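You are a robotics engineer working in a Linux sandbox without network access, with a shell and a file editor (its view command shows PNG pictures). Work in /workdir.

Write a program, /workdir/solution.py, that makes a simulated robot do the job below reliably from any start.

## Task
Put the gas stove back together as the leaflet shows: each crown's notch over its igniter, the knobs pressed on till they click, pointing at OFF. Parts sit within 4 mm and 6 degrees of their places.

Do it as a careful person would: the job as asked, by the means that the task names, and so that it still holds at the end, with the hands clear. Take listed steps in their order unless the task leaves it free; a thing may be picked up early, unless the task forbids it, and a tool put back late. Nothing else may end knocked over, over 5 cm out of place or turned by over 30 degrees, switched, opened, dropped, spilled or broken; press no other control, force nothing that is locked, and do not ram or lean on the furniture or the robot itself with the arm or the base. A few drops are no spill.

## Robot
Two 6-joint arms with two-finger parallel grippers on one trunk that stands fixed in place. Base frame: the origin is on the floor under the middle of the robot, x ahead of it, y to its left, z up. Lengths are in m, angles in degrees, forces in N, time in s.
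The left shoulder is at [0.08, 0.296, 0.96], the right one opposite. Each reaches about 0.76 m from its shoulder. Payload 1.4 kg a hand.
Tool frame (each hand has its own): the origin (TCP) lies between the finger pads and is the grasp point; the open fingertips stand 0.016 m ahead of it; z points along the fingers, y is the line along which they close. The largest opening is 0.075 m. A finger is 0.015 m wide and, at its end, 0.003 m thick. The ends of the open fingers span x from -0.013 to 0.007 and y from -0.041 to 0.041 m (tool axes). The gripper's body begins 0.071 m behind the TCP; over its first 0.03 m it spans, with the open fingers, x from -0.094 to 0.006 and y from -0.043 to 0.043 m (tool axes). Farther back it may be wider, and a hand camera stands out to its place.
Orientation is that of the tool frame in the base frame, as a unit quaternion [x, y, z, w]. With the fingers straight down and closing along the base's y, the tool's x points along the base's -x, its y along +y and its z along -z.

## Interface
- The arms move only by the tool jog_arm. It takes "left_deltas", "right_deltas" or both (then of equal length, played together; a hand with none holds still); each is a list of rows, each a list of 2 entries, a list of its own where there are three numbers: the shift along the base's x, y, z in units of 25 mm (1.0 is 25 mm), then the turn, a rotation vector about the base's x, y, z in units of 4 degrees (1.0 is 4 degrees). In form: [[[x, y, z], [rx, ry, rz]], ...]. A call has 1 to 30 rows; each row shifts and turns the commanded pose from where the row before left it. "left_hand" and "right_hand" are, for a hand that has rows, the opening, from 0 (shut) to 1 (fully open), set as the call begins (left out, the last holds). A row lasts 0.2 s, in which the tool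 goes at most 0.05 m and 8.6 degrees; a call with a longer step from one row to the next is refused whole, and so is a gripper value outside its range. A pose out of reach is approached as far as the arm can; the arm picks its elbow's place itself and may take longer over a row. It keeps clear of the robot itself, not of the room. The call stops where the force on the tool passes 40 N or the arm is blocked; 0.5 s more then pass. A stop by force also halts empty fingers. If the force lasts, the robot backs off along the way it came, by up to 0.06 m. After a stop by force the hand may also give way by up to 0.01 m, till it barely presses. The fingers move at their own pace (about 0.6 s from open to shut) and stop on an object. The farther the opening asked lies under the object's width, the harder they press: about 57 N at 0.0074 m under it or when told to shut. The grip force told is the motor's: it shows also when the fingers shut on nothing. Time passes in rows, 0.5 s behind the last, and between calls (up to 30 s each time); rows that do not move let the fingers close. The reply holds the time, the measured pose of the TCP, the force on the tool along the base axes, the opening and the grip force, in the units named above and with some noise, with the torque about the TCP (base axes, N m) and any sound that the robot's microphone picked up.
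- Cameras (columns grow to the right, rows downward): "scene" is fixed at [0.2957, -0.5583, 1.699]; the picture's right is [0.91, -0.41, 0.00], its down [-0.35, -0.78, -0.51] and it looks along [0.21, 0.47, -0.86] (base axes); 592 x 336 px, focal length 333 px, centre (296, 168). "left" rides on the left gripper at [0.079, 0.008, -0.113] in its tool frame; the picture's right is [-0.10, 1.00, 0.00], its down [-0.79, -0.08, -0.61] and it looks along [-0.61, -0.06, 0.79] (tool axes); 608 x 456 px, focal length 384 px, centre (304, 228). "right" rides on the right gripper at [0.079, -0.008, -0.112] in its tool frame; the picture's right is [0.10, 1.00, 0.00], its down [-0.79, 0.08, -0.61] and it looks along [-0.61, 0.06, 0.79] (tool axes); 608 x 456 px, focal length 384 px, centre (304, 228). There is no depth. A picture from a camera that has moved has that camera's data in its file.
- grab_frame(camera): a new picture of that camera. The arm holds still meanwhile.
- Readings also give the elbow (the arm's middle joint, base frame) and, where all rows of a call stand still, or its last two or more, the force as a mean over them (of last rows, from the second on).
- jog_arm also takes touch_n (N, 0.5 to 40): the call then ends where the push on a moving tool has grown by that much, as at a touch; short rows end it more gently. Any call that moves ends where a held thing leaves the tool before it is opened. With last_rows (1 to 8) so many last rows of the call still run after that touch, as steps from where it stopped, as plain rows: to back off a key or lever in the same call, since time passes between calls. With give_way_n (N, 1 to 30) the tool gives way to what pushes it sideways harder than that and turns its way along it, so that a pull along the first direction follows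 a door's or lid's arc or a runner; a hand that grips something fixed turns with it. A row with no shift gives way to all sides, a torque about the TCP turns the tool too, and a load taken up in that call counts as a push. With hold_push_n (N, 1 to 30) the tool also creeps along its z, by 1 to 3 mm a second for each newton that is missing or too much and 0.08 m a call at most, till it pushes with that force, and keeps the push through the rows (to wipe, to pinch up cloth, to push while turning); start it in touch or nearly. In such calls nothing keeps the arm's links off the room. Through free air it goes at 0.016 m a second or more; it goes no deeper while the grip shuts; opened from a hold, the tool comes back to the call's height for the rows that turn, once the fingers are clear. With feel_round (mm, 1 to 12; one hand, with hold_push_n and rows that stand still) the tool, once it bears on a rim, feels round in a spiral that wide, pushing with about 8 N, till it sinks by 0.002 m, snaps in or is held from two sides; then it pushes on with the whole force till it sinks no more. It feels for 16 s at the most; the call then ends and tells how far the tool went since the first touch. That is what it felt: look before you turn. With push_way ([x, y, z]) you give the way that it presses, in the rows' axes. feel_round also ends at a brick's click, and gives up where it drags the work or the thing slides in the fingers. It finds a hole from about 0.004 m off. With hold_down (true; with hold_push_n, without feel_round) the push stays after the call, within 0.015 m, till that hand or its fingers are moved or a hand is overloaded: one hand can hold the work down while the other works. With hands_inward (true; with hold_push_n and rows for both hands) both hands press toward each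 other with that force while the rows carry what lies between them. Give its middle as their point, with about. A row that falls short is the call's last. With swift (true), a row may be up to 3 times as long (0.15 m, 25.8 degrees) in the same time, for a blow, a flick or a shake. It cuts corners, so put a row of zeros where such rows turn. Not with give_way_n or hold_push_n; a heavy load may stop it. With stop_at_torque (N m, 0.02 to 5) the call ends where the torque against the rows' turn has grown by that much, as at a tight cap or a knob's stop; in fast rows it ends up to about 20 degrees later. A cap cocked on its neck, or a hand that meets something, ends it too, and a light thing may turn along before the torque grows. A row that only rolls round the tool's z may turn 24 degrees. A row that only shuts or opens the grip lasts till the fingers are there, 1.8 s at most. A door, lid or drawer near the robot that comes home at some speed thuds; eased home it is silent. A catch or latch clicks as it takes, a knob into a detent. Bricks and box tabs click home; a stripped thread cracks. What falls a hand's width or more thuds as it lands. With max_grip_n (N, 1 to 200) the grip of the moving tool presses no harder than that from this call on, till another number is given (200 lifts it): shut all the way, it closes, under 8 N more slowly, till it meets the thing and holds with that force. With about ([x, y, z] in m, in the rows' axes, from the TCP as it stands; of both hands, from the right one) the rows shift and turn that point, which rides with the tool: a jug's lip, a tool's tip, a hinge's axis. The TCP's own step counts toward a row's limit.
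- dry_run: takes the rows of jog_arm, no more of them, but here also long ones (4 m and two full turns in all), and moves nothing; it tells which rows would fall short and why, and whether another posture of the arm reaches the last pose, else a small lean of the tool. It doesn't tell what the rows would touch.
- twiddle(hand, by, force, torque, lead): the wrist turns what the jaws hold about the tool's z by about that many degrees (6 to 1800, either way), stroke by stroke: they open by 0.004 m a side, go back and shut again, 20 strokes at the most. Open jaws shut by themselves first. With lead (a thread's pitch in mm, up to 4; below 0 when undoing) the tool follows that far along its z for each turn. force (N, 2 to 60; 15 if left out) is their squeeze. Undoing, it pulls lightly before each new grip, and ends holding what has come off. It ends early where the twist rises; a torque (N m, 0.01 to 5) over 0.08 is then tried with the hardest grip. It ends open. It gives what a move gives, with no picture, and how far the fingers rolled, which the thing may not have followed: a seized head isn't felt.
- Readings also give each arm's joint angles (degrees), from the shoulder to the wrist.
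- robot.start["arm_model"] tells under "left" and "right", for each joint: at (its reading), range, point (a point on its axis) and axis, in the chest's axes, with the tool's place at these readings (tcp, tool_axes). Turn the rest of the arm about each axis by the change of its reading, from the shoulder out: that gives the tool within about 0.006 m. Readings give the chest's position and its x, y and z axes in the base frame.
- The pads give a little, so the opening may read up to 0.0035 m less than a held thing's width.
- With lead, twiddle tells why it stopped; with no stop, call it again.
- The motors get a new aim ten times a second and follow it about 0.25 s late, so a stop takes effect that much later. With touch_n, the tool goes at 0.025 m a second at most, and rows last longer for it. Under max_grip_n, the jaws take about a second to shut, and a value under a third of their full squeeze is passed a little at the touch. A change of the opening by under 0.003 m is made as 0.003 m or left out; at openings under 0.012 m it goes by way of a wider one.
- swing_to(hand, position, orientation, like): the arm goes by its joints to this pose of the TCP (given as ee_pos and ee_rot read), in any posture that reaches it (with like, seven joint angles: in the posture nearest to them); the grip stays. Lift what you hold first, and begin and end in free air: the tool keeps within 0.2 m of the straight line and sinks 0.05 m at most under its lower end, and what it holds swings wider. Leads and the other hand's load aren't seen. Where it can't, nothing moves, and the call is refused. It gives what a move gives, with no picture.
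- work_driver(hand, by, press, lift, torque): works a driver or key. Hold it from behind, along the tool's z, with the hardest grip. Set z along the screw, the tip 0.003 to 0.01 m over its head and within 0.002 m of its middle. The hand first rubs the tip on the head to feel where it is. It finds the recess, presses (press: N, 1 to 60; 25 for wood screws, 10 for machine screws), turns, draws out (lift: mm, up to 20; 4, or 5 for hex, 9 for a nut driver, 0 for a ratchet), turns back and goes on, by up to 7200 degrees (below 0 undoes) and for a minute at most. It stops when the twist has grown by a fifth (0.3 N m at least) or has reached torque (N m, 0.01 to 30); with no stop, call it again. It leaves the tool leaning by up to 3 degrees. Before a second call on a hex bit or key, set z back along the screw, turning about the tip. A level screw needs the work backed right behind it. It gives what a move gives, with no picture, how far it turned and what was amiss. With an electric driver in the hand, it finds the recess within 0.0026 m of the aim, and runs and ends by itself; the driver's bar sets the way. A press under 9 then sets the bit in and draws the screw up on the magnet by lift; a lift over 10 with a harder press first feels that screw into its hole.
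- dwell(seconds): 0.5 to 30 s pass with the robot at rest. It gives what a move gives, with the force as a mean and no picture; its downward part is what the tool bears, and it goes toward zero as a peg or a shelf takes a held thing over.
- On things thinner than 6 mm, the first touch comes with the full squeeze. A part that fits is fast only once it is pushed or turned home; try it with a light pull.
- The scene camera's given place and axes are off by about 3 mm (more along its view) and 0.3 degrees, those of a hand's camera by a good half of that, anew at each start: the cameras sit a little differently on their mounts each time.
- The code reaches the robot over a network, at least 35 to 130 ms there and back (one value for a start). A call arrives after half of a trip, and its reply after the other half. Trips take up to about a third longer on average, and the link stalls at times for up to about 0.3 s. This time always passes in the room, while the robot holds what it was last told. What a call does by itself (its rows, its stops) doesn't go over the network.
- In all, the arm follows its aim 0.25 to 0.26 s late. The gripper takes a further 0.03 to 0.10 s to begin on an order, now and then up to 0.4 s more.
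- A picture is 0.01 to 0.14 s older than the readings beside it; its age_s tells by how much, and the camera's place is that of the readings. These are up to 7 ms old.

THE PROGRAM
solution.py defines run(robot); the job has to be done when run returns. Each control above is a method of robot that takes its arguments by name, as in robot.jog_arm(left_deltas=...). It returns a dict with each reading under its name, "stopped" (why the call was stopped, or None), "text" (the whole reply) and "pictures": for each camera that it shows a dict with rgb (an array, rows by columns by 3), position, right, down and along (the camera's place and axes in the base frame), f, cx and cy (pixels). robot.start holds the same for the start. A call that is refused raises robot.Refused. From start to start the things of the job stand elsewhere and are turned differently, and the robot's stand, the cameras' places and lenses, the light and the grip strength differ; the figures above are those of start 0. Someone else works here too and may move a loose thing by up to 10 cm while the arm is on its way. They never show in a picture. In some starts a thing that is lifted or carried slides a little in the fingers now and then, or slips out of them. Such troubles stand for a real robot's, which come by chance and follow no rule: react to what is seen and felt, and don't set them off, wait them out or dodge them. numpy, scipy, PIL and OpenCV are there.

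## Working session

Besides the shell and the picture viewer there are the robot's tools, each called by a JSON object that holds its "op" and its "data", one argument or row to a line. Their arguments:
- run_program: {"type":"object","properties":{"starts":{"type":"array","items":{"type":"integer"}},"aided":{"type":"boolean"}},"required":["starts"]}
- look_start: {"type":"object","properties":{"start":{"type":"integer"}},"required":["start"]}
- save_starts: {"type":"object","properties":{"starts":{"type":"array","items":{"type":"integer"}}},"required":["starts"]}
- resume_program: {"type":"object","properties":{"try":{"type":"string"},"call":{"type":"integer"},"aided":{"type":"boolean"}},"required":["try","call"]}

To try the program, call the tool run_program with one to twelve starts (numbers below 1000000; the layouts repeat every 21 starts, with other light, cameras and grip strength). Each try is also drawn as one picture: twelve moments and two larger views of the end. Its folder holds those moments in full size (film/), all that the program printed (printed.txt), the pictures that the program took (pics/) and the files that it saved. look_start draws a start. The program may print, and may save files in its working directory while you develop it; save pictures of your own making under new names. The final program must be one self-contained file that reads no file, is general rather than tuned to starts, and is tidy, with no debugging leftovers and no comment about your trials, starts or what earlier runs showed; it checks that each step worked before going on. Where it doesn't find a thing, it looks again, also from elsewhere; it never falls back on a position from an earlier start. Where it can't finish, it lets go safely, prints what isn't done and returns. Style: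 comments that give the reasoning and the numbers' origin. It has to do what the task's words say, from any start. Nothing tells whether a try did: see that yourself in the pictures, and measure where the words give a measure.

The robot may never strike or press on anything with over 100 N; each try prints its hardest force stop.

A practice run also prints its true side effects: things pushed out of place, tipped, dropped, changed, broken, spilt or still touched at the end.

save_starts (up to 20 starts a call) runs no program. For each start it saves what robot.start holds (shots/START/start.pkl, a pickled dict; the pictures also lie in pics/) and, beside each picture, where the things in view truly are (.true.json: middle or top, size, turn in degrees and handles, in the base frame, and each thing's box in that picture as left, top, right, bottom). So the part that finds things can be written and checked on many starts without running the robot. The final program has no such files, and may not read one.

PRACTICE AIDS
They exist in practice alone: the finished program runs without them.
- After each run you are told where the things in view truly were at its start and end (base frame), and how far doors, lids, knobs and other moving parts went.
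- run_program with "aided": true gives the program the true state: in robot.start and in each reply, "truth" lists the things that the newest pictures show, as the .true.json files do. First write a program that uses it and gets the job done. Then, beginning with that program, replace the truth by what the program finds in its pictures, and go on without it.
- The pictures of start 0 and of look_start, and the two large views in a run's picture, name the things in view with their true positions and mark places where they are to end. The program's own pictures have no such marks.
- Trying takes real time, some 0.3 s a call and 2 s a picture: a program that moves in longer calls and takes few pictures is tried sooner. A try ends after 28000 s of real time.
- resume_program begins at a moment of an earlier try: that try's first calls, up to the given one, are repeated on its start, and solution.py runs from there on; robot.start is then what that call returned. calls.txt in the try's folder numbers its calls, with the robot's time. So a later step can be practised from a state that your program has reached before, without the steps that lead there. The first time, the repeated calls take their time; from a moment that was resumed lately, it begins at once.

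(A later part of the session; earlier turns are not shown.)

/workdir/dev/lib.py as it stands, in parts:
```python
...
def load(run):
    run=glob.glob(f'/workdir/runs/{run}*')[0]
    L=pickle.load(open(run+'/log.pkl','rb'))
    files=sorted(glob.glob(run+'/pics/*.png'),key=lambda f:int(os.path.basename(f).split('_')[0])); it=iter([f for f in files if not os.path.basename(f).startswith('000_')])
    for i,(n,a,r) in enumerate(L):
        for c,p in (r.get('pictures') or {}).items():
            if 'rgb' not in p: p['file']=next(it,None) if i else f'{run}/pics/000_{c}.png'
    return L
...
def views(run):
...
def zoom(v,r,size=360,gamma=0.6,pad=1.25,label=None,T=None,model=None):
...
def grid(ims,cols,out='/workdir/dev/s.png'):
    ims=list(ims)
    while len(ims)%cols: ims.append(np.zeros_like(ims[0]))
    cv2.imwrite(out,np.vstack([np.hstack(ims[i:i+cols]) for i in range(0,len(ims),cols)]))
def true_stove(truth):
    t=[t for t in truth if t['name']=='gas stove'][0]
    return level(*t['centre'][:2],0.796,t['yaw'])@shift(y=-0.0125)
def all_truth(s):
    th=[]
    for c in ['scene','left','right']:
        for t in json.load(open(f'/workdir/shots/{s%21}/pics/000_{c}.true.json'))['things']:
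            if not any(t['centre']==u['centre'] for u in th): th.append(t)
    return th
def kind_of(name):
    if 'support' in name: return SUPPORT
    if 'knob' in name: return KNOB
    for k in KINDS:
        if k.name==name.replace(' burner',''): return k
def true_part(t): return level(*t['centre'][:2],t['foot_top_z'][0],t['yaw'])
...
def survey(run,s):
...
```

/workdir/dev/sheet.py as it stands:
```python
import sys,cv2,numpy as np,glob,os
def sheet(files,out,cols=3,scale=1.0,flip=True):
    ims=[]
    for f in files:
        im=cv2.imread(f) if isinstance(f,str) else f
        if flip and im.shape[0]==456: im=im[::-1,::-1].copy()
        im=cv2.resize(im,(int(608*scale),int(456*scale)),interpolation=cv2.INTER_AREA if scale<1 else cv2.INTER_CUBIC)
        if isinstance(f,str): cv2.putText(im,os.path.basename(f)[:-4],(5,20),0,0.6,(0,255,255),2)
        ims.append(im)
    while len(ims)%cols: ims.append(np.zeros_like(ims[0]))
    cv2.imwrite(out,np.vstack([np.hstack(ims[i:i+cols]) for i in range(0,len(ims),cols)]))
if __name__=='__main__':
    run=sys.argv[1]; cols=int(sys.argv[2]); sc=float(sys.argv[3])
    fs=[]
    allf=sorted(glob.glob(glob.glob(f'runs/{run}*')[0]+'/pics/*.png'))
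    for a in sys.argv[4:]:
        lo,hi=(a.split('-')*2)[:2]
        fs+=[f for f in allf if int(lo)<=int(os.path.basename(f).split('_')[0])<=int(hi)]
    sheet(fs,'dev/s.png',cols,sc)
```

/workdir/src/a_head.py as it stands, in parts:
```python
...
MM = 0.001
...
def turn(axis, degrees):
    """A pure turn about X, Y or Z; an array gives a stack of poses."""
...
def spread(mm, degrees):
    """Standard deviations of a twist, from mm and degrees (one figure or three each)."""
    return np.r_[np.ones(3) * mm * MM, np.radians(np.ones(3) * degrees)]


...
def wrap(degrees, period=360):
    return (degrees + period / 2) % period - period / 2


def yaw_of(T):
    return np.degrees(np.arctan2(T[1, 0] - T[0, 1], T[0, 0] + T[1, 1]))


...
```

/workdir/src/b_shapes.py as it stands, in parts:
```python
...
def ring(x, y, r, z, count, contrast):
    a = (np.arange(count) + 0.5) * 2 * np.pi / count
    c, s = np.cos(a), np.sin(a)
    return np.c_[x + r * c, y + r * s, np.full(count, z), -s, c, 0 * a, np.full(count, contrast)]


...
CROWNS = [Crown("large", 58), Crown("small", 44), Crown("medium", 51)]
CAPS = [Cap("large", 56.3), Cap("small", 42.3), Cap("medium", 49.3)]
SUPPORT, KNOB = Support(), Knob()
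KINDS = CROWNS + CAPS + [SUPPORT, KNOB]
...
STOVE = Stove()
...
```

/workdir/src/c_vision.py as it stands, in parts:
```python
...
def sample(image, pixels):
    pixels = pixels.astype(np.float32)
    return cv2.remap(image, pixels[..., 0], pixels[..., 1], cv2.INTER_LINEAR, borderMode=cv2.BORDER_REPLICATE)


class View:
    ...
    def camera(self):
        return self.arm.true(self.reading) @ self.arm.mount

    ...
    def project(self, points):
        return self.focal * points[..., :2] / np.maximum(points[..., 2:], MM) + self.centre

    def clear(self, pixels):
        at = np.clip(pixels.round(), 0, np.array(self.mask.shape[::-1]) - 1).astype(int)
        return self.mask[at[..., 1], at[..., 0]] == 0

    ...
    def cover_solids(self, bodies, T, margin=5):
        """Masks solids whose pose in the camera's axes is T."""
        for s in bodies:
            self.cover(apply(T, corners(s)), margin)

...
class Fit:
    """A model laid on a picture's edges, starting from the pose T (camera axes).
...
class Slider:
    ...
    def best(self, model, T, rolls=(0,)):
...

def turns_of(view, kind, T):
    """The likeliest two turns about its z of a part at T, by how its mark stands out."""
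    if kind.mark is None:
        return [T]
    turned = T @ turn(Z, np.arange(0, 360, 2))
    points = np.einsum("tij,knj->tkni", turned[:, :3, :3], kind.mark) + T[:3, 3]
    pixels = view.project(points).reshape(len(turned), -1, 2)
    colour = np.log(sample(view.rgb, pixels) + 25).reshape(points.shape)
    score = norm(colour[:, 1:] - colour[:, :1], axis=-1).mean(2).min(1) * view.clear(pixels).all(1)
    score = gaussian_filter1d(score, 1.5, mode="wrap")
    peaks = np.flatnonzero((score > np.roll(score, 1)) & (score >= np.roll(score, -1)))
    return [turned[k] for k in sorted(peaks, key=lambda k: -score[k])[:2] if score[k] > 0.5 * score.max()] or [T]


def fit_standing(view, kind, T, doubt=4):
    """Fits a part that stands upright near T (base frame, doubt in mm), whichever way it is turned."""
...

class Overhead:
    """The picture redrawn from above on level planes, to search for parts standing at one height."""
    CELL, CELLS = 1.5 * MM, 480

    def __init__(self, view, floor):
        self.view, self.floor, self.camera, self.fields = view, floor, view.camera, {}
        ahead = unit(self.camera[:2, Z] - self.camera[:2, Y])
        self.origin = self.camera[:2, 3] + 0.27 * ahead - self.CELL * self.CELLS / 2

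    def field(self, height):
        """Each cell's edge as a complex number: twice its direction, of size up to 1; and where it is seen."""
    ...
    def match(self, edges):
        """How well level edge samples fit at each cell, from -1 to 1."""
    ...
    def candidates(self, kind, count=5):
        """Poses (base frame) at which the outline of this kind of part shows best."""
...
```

View /workdir/dev/s.png

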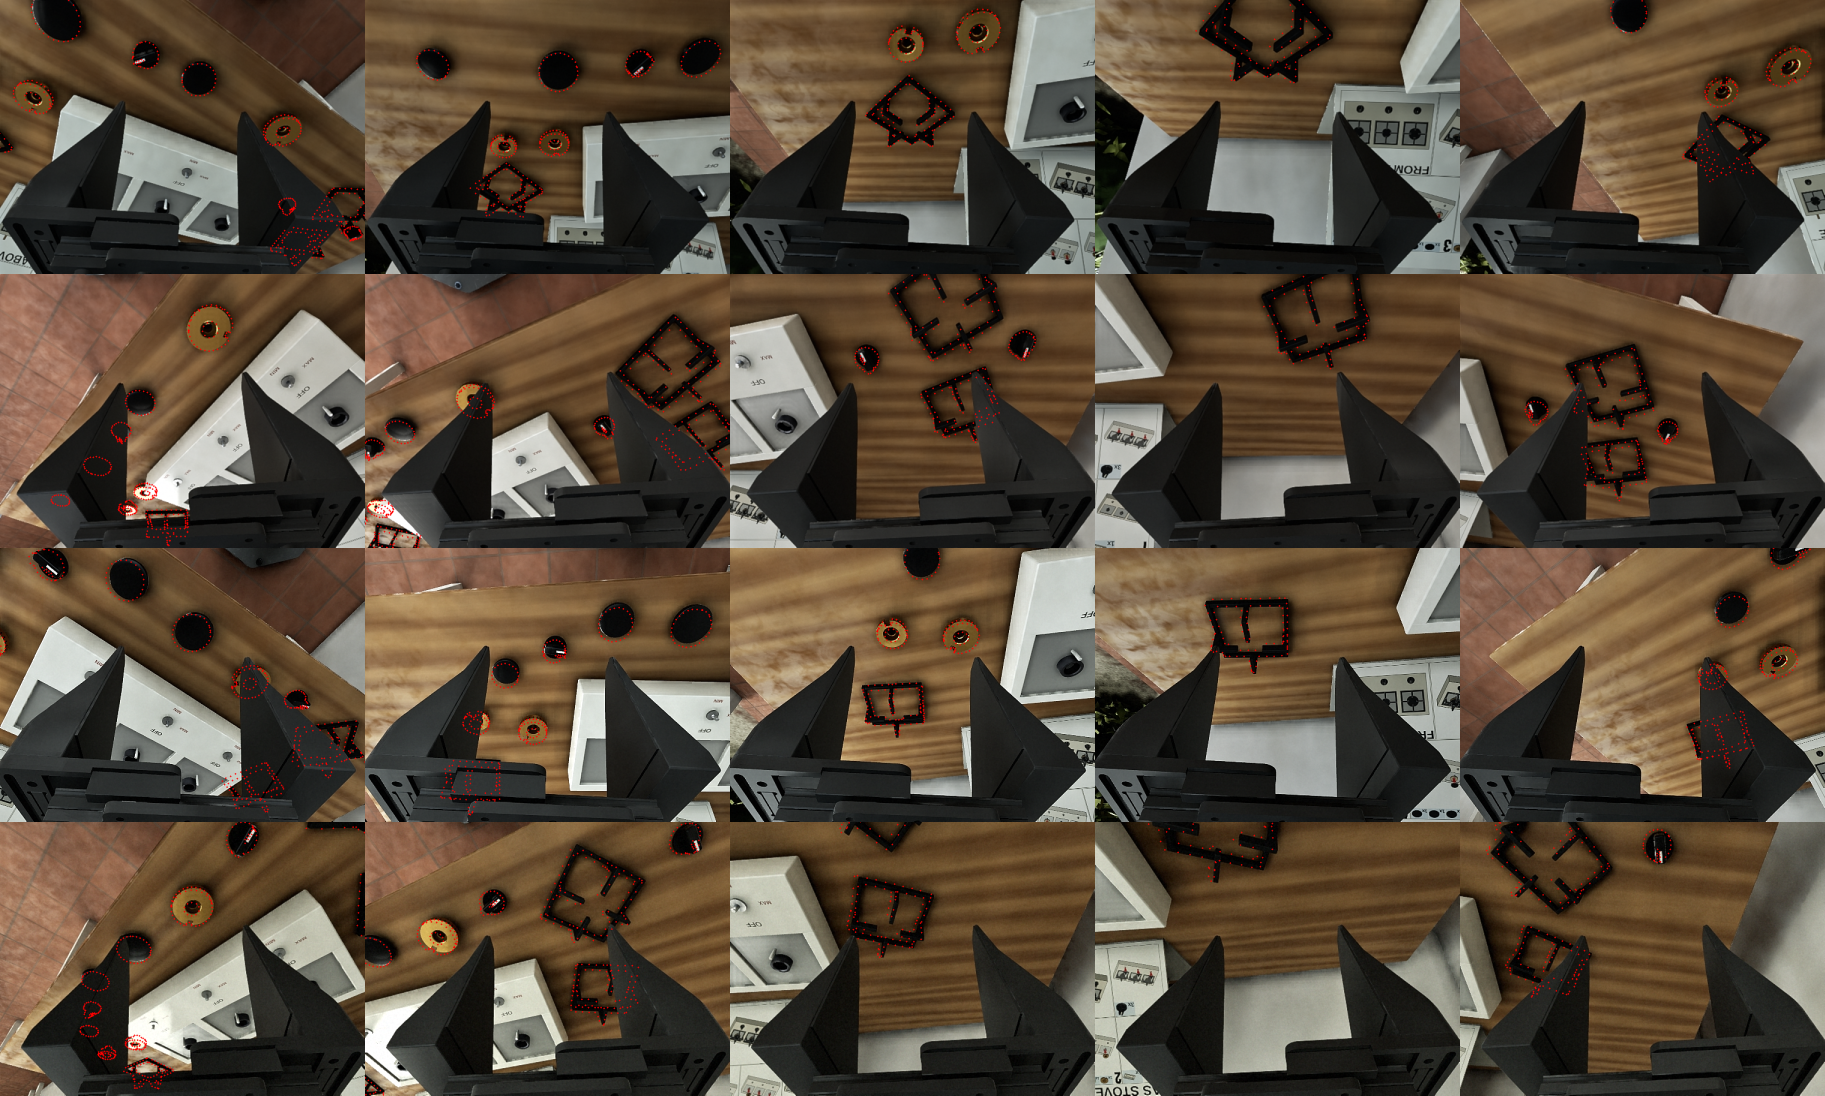

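```bash
cd /workdir; cat > dev/u9.py <<'E'
exec(open('/workdir/dev/lib.py').read())
rows=[];t0=time.time();n=0;miss=[];ims=[];tc=0
for s in (2,3,5,11,14,17):
    arms,S,TR,V=survey(f'009_start{s}',s); best=np.zeros(12)
    for v in V:
        v.cover_solids(STOVE.body,inv(v.camera)@S); O=Overhead(v,S[2,3]-0.057); n+=1
        for k in KINDS:
            t1=time.time(); C=O.candidates(k); tc+=time.time()-t1
            for T in C:
                f=fit_standing(v,k,T)
                if not f.seen: continue
                P=v.camera@f.T; d=[norm((P-Q)[:2,3]) for _,Q in TR]; j=np.argmin(d)
                ok=TR[j][0] is k and d[j]<0.015
                if ok: best[j]=max(best[j],f.share*min(1,f.in_view/0.8))
                rows.append((k.name,ok,TR[j][0].name if d[j]<0.03 else '-',f.share,f.in_view,(P[2,3]-O.floor)*1000,d[j]*1000,wrap(yaw_of(P)-yaw_of(TR[j][1]),k.period) if k.period else 0,norm(f.T[:3,3])))
                if not ok and f.share>0.65 and f.in_view>.6 or ok and f.in_view>.8 and (f.share<0.55 or abs(rows[-1][7])>10): ims.append(zoom(v,f,160,label='%s %.2f'%(k.name,f.share)+('' if ok else '!')))
    print(s,best.round(2))
print((time.time()-t0)/n,tc/n,len(ims))
for k in KINDS:
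    g=np.array([r[3:] for r in rows if r[0]==k.name and r[1] and r[4]>.6]); b=sorted([(round(float(r[3]),2),round(float(r[4]),1),round(r[5]),r[2]) for r in rows if r[0]==k.name and not r[1] and r[4]>.6])[::-1]
    if len(g): print(k.name,len(g),'share',np.percentile(g[:,0],[0,25,50]).round(2),'z',np.percentile(g[:,2],[0,50,100]).round(1),'d',np.percentile(g[:,3],[50,100]).round(1),'yaw',np.percentile(np.abs(g[:,4]),[50,90,100]).round(1),'\n     false',len(b),b[:4])
grid(ims[::max(1,len(ims)//40)][:50],10)
E
python3 dev/u9.py
```

```text
2 [0.79 1.   0.83 0.88 1.   0.   0.77 0.98 0.93 0.82 0.94 0.99]
3 [0.87 0.   0.91 0.86 0.76 0.88 0.89 0.78 0.93 0.   0.93 0.  ]
5 [0.88 0.82 0.94 0.66 0.58 0.62 0.   0.84 0.73 0.   0.59 0.  ]
11 [0.91 1.   0.96 0.83 1.   0.71 0.   0.96 0.93 0.49 0.87 0.83]
14 [0.94 0.89 0.9  0.   0.7  0.   0.   0.94 0.94 1.   0.95 0.97]
17 [0.81 0.96 0.39 0.69 0.   0.43 0.   0.34 0.89 1.   0.39 0.  ]
1.9297106583913168 1.3015644987424215 7
large crown 9 share [0.78 0.79 0.86] z [-2.5 -0.1  1.2] d [3.2 7.5] yaw [0.4 1.  1.1] 
     false 127 [(0.6, 1.0, -1, 'large cap'), (0.58, 0.6, 0, '-'), (0.56, 0.7, 0, '-'), (0.54, 1.0, 1, 'large cap')]
small crown 5 share [0.69 0.81 0.83] z [-0.3 -0.2  0.5] d [1.3 3.8] yaw [ 1.  31.2 51. ] 
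     false 153 [(0.53, 1.0, 0, 'knob'), (0.51, 1.0, 1, '-'), (0.51, 1.0, 0, 'medium cap'), (0.5, 1.0, -1, '-')]
medium crown 2 share [0.77 0.8  0.83] z [-0.9 -0.6 -0.4] d [2.6 4.5] yaw [1.3 1.7 1.8] 
     false 152 [(0.59, 1.0, 1, 'large cap'), (0.58, 1.0, 0, 'medium cap'), (0.55, 1.0, 0, 'medium cap'), (0.54, 1.0, -1, 'medium cap')]
large cap 9 share [0.35 0.82 0.89] z [0.2 1.  2. ] d [ 4.3 13.4] yaw [0. 0. 0.] 
     false 164 [(0.65, 1.0, 0, 'medium cap'), (0.63, 1.0, 0, 'medium cap'), (0.61, 1.0, 0, 'medium cap'), (0.56, 0.7, 0, 'medium cap')]
small cap 4 share [0.86 0.86 0.93] z [0.1 0.7 1.3] d [3.2 4.7] yaw [0. 0. 0.] 
     false 209 [(0.68, 0.7, 1, '-'), (0.66, 0.8, 0, 'knob'), (0.63, 1.0, 0, 'knob'), (0.56, 1.0, 0, 'knob')]
medium cap 10 share [0.26 0.46 0.86] z [-0.4  0.6  1.3] d [ 5.6 12.5] yaw [0. 0. 0.] 
     false 190 [(0.64, 1.0, -1, '-'), (0.54, 1.0, 1, '-'), (0.52, 1.0, 0, 'small cap'), (0.5, 1.0, 0, 'large cap')]
pan support 19 share [0.53 0.89 0.9 ] z [-2.6 -0.1  4.4] d [3.1 5.8] yaw [0.2 0.5 1. ] 
     false 64 [(0.51, 0.8, 0, '-'), (0.33, 0.6, 0, '-'), (0.31, 1.0, -3, '-'), (0.3, 1.0, -2, '-')]
knob 14 share [0.49 0.84 0.93] z [-1.2  0.6  1.3] d [4.  8.8] yaw [0.6 1.2 2.1] 
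     false 221 [(0.49, 1.0, 1, '-'), (0.46, 0.7, 0, 'small cap'), (0.45, 0.9, 1, '-'), (0.43, 1.0, 1, '-')]
```

```bash
cd /workdir; cat > dev/u12.py <<'E'
exec(open('/workdir/dev/lib.py').read())
s=17;arms,S,TR,V=survey(f'009_start{s}',s); ims=[]
for v in V[1:3]:
    v.cover_solids(STOVE.body,inv(v.camera)@S); O=Overhead(v,S[2,3]-0.057)
    e,seen=O.field(0.01); ims.append(cv2.cvtColor((np.abs(e)*255).astype(np.uint8),8))
    for k in (CAPS[0],CROWNS[1]):
        sc=O.match(np.vstack([ring(0, 0, r, z, int(4000 * r), 0) for r, z in k.rims])); im=cv2.cvtColor((np.clip(sc,0,1)*255).astype(np.uint8),8)
        for kk,T in TR: cv2.circle(im,tuple(((T[:2,3]-O.origin)/O.CELL).round().astype(int).tolist()),8,(0,255,0) if kk is k else (0,0,255),1)
        for T in O.candidates(k): cv2.circle(im,tuple(((T[:2,3]-O.origin)/O.CELL).round().astype(int).tolist()),5,(255,255,0),1)
        ims.append(im); print(sc.max())
grid(ims,3)
E
python3 dev/u12.py
```

```text
0.45815027
0.3899693
0.37550804
0.74285877
```

View /workdir/dev/s.png

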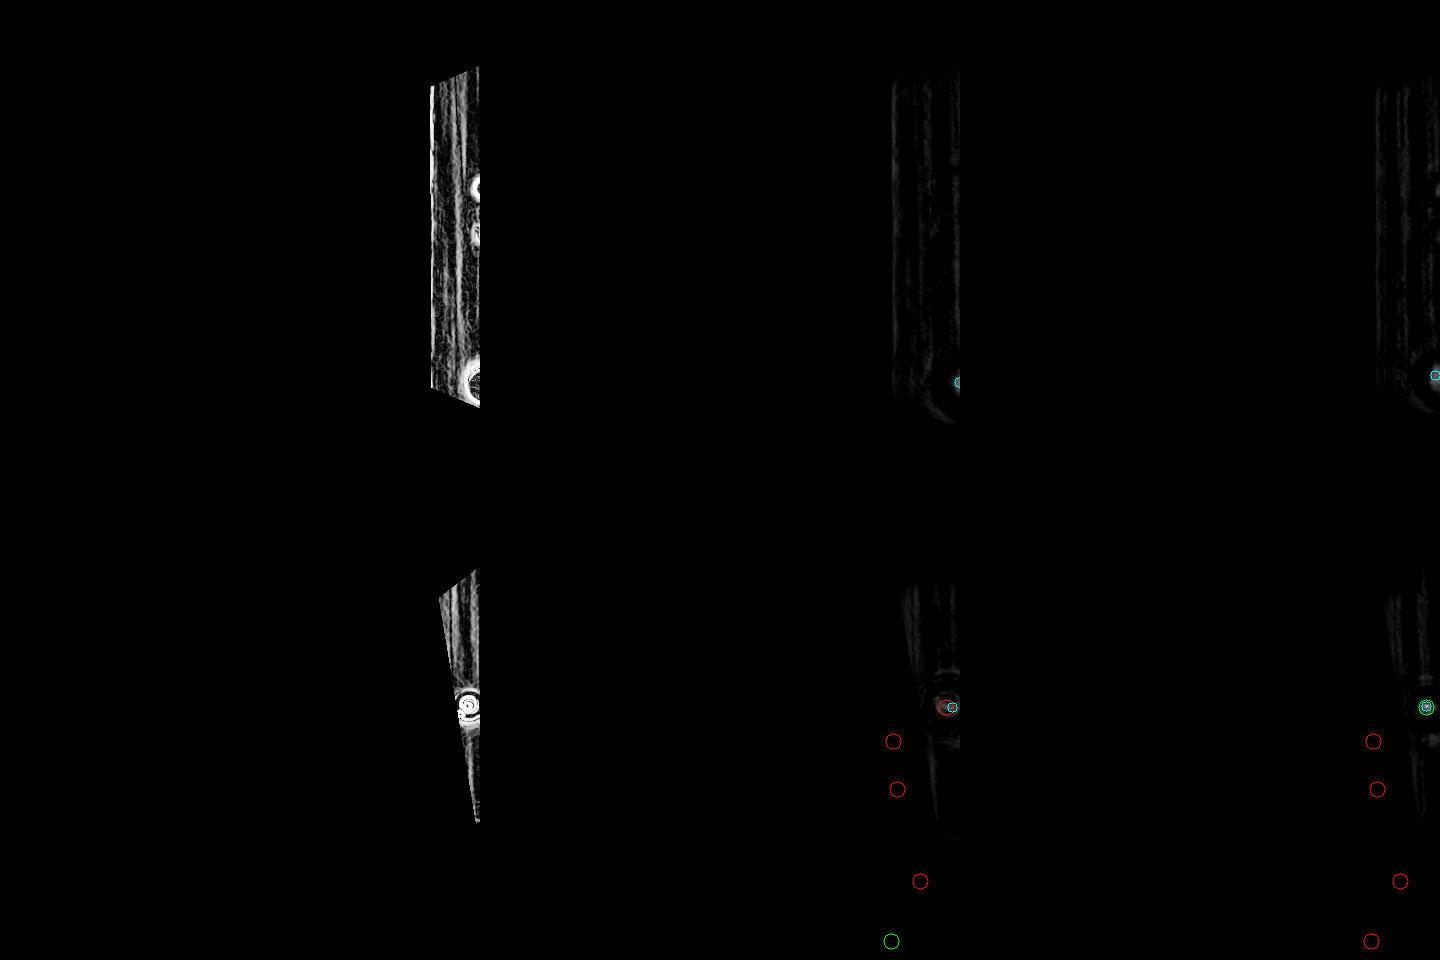

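```bash
cd /workdir; sed -i 's/ahead = unit(self.camera\[:2, Z\] - self.camera\[:2, Y\])/ahead = unit(self.camera[:2, Z] + self.camera[:2, Y])/; s/self.camera\[:2, 3\] + 0.27 \* ahead/self.camera[:2, 3] + 0.22 * ahead/' src/c_vision.py; python3 dev/u9.py
```

```text
2 [0.94 1.   0.95 0.88 1.   0.98 0.81 1.   0.93 0.97 0.94 0.99]
3 [0.95 0.95 0.96 0.9  0.84 0.95 0.91 0.92 0.93 0.97 0.93 0.96]
5 [0.88 0.95 0.94 0.92 1.   0.95 0.88 0.98 0.94 1.   0.99 1.  ]
11 [0.91 1.   0.95 0.83 1.   0.88 0.9  0.9  0.93 0.98 0.87 0.96]
14 [0.92 0.88 0.9  0.89 0.98 0.87 0.93 0.96 0.94 1.   0.95 0.97]
17 [0.86 0.98 0.93 0.92 0.98 0.93 0.89 0.92 0.89 1.   0.94 0.9 ]
2.3142372687657673 1.2975475907325744 9
large crown 13 share [0.78 0.81 0.86] z [-3.  -0.1  1.2] d [3.2 7.5] yaw [  0.4   1.1 159.5] 
     false 252 [(0.62, 1.0, 1, 'medium crown'), (0.6, 1.0, -1, 'large cap'), (0.59, 1.0, -1, 'medium crown'), (0.58, 0.6, 0, '-')]
small crown 14 share [0.68 0.79 0.85] z [-1.3 -0.2  0.7] d [2.3 6.8] yaw [  1.  134.7 170.6] 
     false 258 [(0.58, 1.0, 0, 'small cap'), (0.56, 0.6, 0, 'large cap'), (0.55, 1.0, 0, '-'), (0.53, 1.0, 0, 'knob')]
medium crown 19 share [0.77 0.81 0.85] z [-2.2 -0.6  0. ] d [3.3 8.9] yaw [  1.3   3.6 174.3] 
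     false 243 [(0.6, 1.0, 0, 'medium cap'), (0.59, 1.0, 1, 'large cap'), (0.58, 1.0, 1, 'large cap'), (0.57, 1.0, 0, '-')]
large cap 20 share [0.26 0.77 0.89] z [-0.8  0.7  1.1] d [ 5.6 14.2] yaw [0. 0. 0.] 
     false 228 [(0.71, 0.7, 0, 'medium cap'), (0.68, 1.0, 0, 'medium cap'), (0.68, 1.0, 0, 'medium cap'), (0.67, 1.0, 0, 'medium cap')]
small cap 11 share [0.7  0.86 0.98] z [-0.2  0.7  1.4] d [4.7 9.2] yaw [0. 0. 0.] 
     false 254 [(0.63, 1.0, 0, 'knob'), (0.63, 0.8, 0, 'knob'), (0.62, 0.7, 0, 'medium cap'), (0.6, 1.0, 0, 'knob')]
medium cap 15 share [0.69 0.86 0.9 ] z [-0.4  0.6  1.2] d [ 4.8 10.3] yaw [0. 0. 0.] 
     false 250 [(0.68, 0.6, 0, 'small cap'), (0.64, 1.0, 0, 'small cap'), (0.64, 1.0, 0, '-'), (0.62, 1.0, 0, 'small cap')]
pan support 45 share [0.48 0.88 0.91] z [-4.7 -0.9  4.4] d [3.7 8.2] yaw [0.3 0.6 1. ] 
     false 155 [(0.51, 0.8, 0, '-'), (0.47, 0.6, -1, '-'), (0.41, 0.8, 1, '-'), (0.4, 0.8, 0, '-')]
knob 39 share [0.6  0.86 0.95] z [-1.3  0.3  1.3] d [3.8 9.3] yaw [  1.    3.6 141.3] 
     false 236 [(0.51, 1.0, 1, '-'), (0.5, 1.0, 0, '-'), (0.49, 1.0, 0, 'small crown'), (0.47, 1.0, 1, '-')]
```

```bash
cd /workdir; ls runs | tail -3
```

```text
009_start2
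009_start3
009_start5
```

View /workdir/dev/s.png

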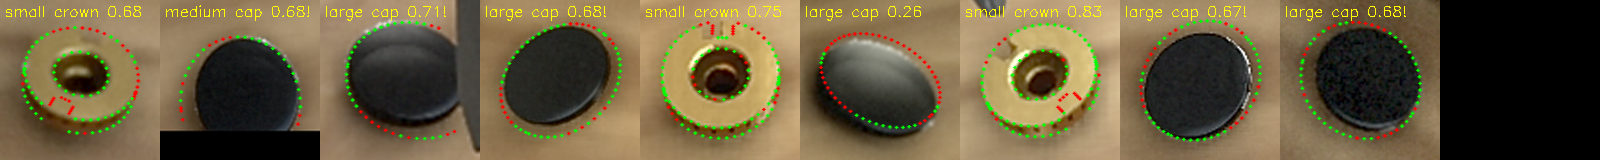

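```bash
cd /workdir; python3 - <<'E'
p='src/c_vision.py'; s=open(p).read()
a=s.index('def turns_of('); b=s.index('class Overhead')
s=s[:a]+'''def find_mark(view, kind, T):
    """The turn about its z at which the mark of a part at T stands out most, and by how much."""
    turns = np.arange(0, 360, 2)
    points = np.einsum("tij,knj->tkni", (T @ turn(Z, turns))[:, :3, :3], kind.mark) + T[:3, 3]
    pixels = view.project(points).reshape(len(turns), -1, 2)
    colour = np.log(sample(view.rgb, pixels) + 25).reshape(points.shape)
    score = norm(colour[:, 1:] - colour[:, :1], axis=-1).mean(2).min(1) * view.clear(pixels).all(1)
    score = gaussian_filter1d(score, 1.5, mode="wrap")
    best = turns[score.argmax()]
    return best, score.max() - score[np.abs(wrap(turns - best)) > 30].max()


def fit_standing(view, kind, T, doubt=4, reach=None):
    """Fits a part that stands upright near T (base frame, doubt in mm), whichever way it is turned."""
    sigma = spread((doubt, doubt, 2), (0.4, 0.4, 8))
    T = inv(view.camera) @ T
    scale = view.focal * MM / max(T[Z, 3], 0.05)  # pixels for a millimetre
    fit, clarity = Fit(view, kind, T, sigma, (max(4, doubt * scale), 4, 2.5)), 0
    if fit.share > 0.3:
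        degrees = 0
        if kind.mark is not None:
            degrees, clarity = find_mark(view, kind, fit.T)
        start = fit.T @ turn(Z, degrees)
        fit = Fit(view, kind, T @ turn(Z, yaw_of(inv(T) @ start)), sigma, (4, 2.5, 2), start)
    fit.clarity = clarity
    return fit


'''+s[b:]
open(p,'w').write(s)
E
cat > dev/u13.py <<'E'
exec(open('/workdir/dev/lib.py').read())
rows=[];ims=[]
def do(v,TR,tag):
    for k,Q in TR:
        if k.mark is None: continue
        Tc=inv(v.camera)@Q
        if Tc[2,3]<.05 or norm(Tc[:3,3])>.5: continue
        f=fit_standing(v,k,Q@turn(Z,np.random.uniform(0,360)),6)
        if f.in_view<0.9 or f.share<0.5: continue
        e=wrap(yaw_of(v.camera@f.T)-yaw_of(Q)); rows.append((k is KNOB,norm(Tc[:3,3]),f.clarity,e,f.share))
        if abs(e)>4 or f.clarity<0.06: ims.append(zoom(v,f,160,label='%.2f %.0f d%.2f'%(f.clarity,e,norm(Tc[:3,3]))))
for s in (2,3,5,11,14,17):
    arms,S,TR,V=survey(f'009_start{s}',s)
    for v in V: do(v,TR,s)
for s in (0,1,8):
    L,arms,V=views(f'008_start{s}'); N=pickle.load(open(f'runs/008_start{s}/notes.pkl','rb')); _,S,E=N[0]
    for A,e in zip(arms.values(),E): A.errors=e
    W=S@inv(true_stove(all_truth(s))); TR=[(kind_of(t['name']),W@true_part(t)) for t in all_truth(s) if kind_of(t['name'])]
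    idx=[n[1] for n in N if n[0]=='part']
    for v in V:
        if v.i in idx: do(v,TR,s)
R=np.array(rows)
for kn in (0,1):
  for lo,hi in((0,.25),(.25,.35),(.35,.5)):
    r=R[(R[:,0]==kn)&(R[:,1]>lo)&(R[:,1]<hi)]; bad=np.abs(r[:,3])>8
    if len(r): print(kn,hi,len(r),'clarity',np.percentile(r[~bad,2],[0,10,50]).round(2),'err',np.percentile(np.abs(r[~bad,3]),[50,90]).round(1),'bad',r[bad,2].round(2))
grid(ims[:40],10)
E
python3 dev/u13.py
```

```text
0 0.25 15 clarity [0.28 0.39 0.94] err [0.8 1.6] bad []
0 0.35 23 clarity [0.28 0.51 1.08] err [0.8 1.8] bad [0.01 0.27]
0 0.5 25 clarity [0.46 0.52 1.24] err [0.6 1.4] bad [0.01 0.32 0.05 0.25]
1 0.25 15 clarity [1.03 1.64 2.15] err [0.9 2.2] bad []
1 0.35 14 clarity [1.37 1.6  2.17] err [0.5 3. ] bad [0.12]
1 0.5 23 clarity [0.5  0.74 2.45] err [0.8 3.1] bad [0.38]
```

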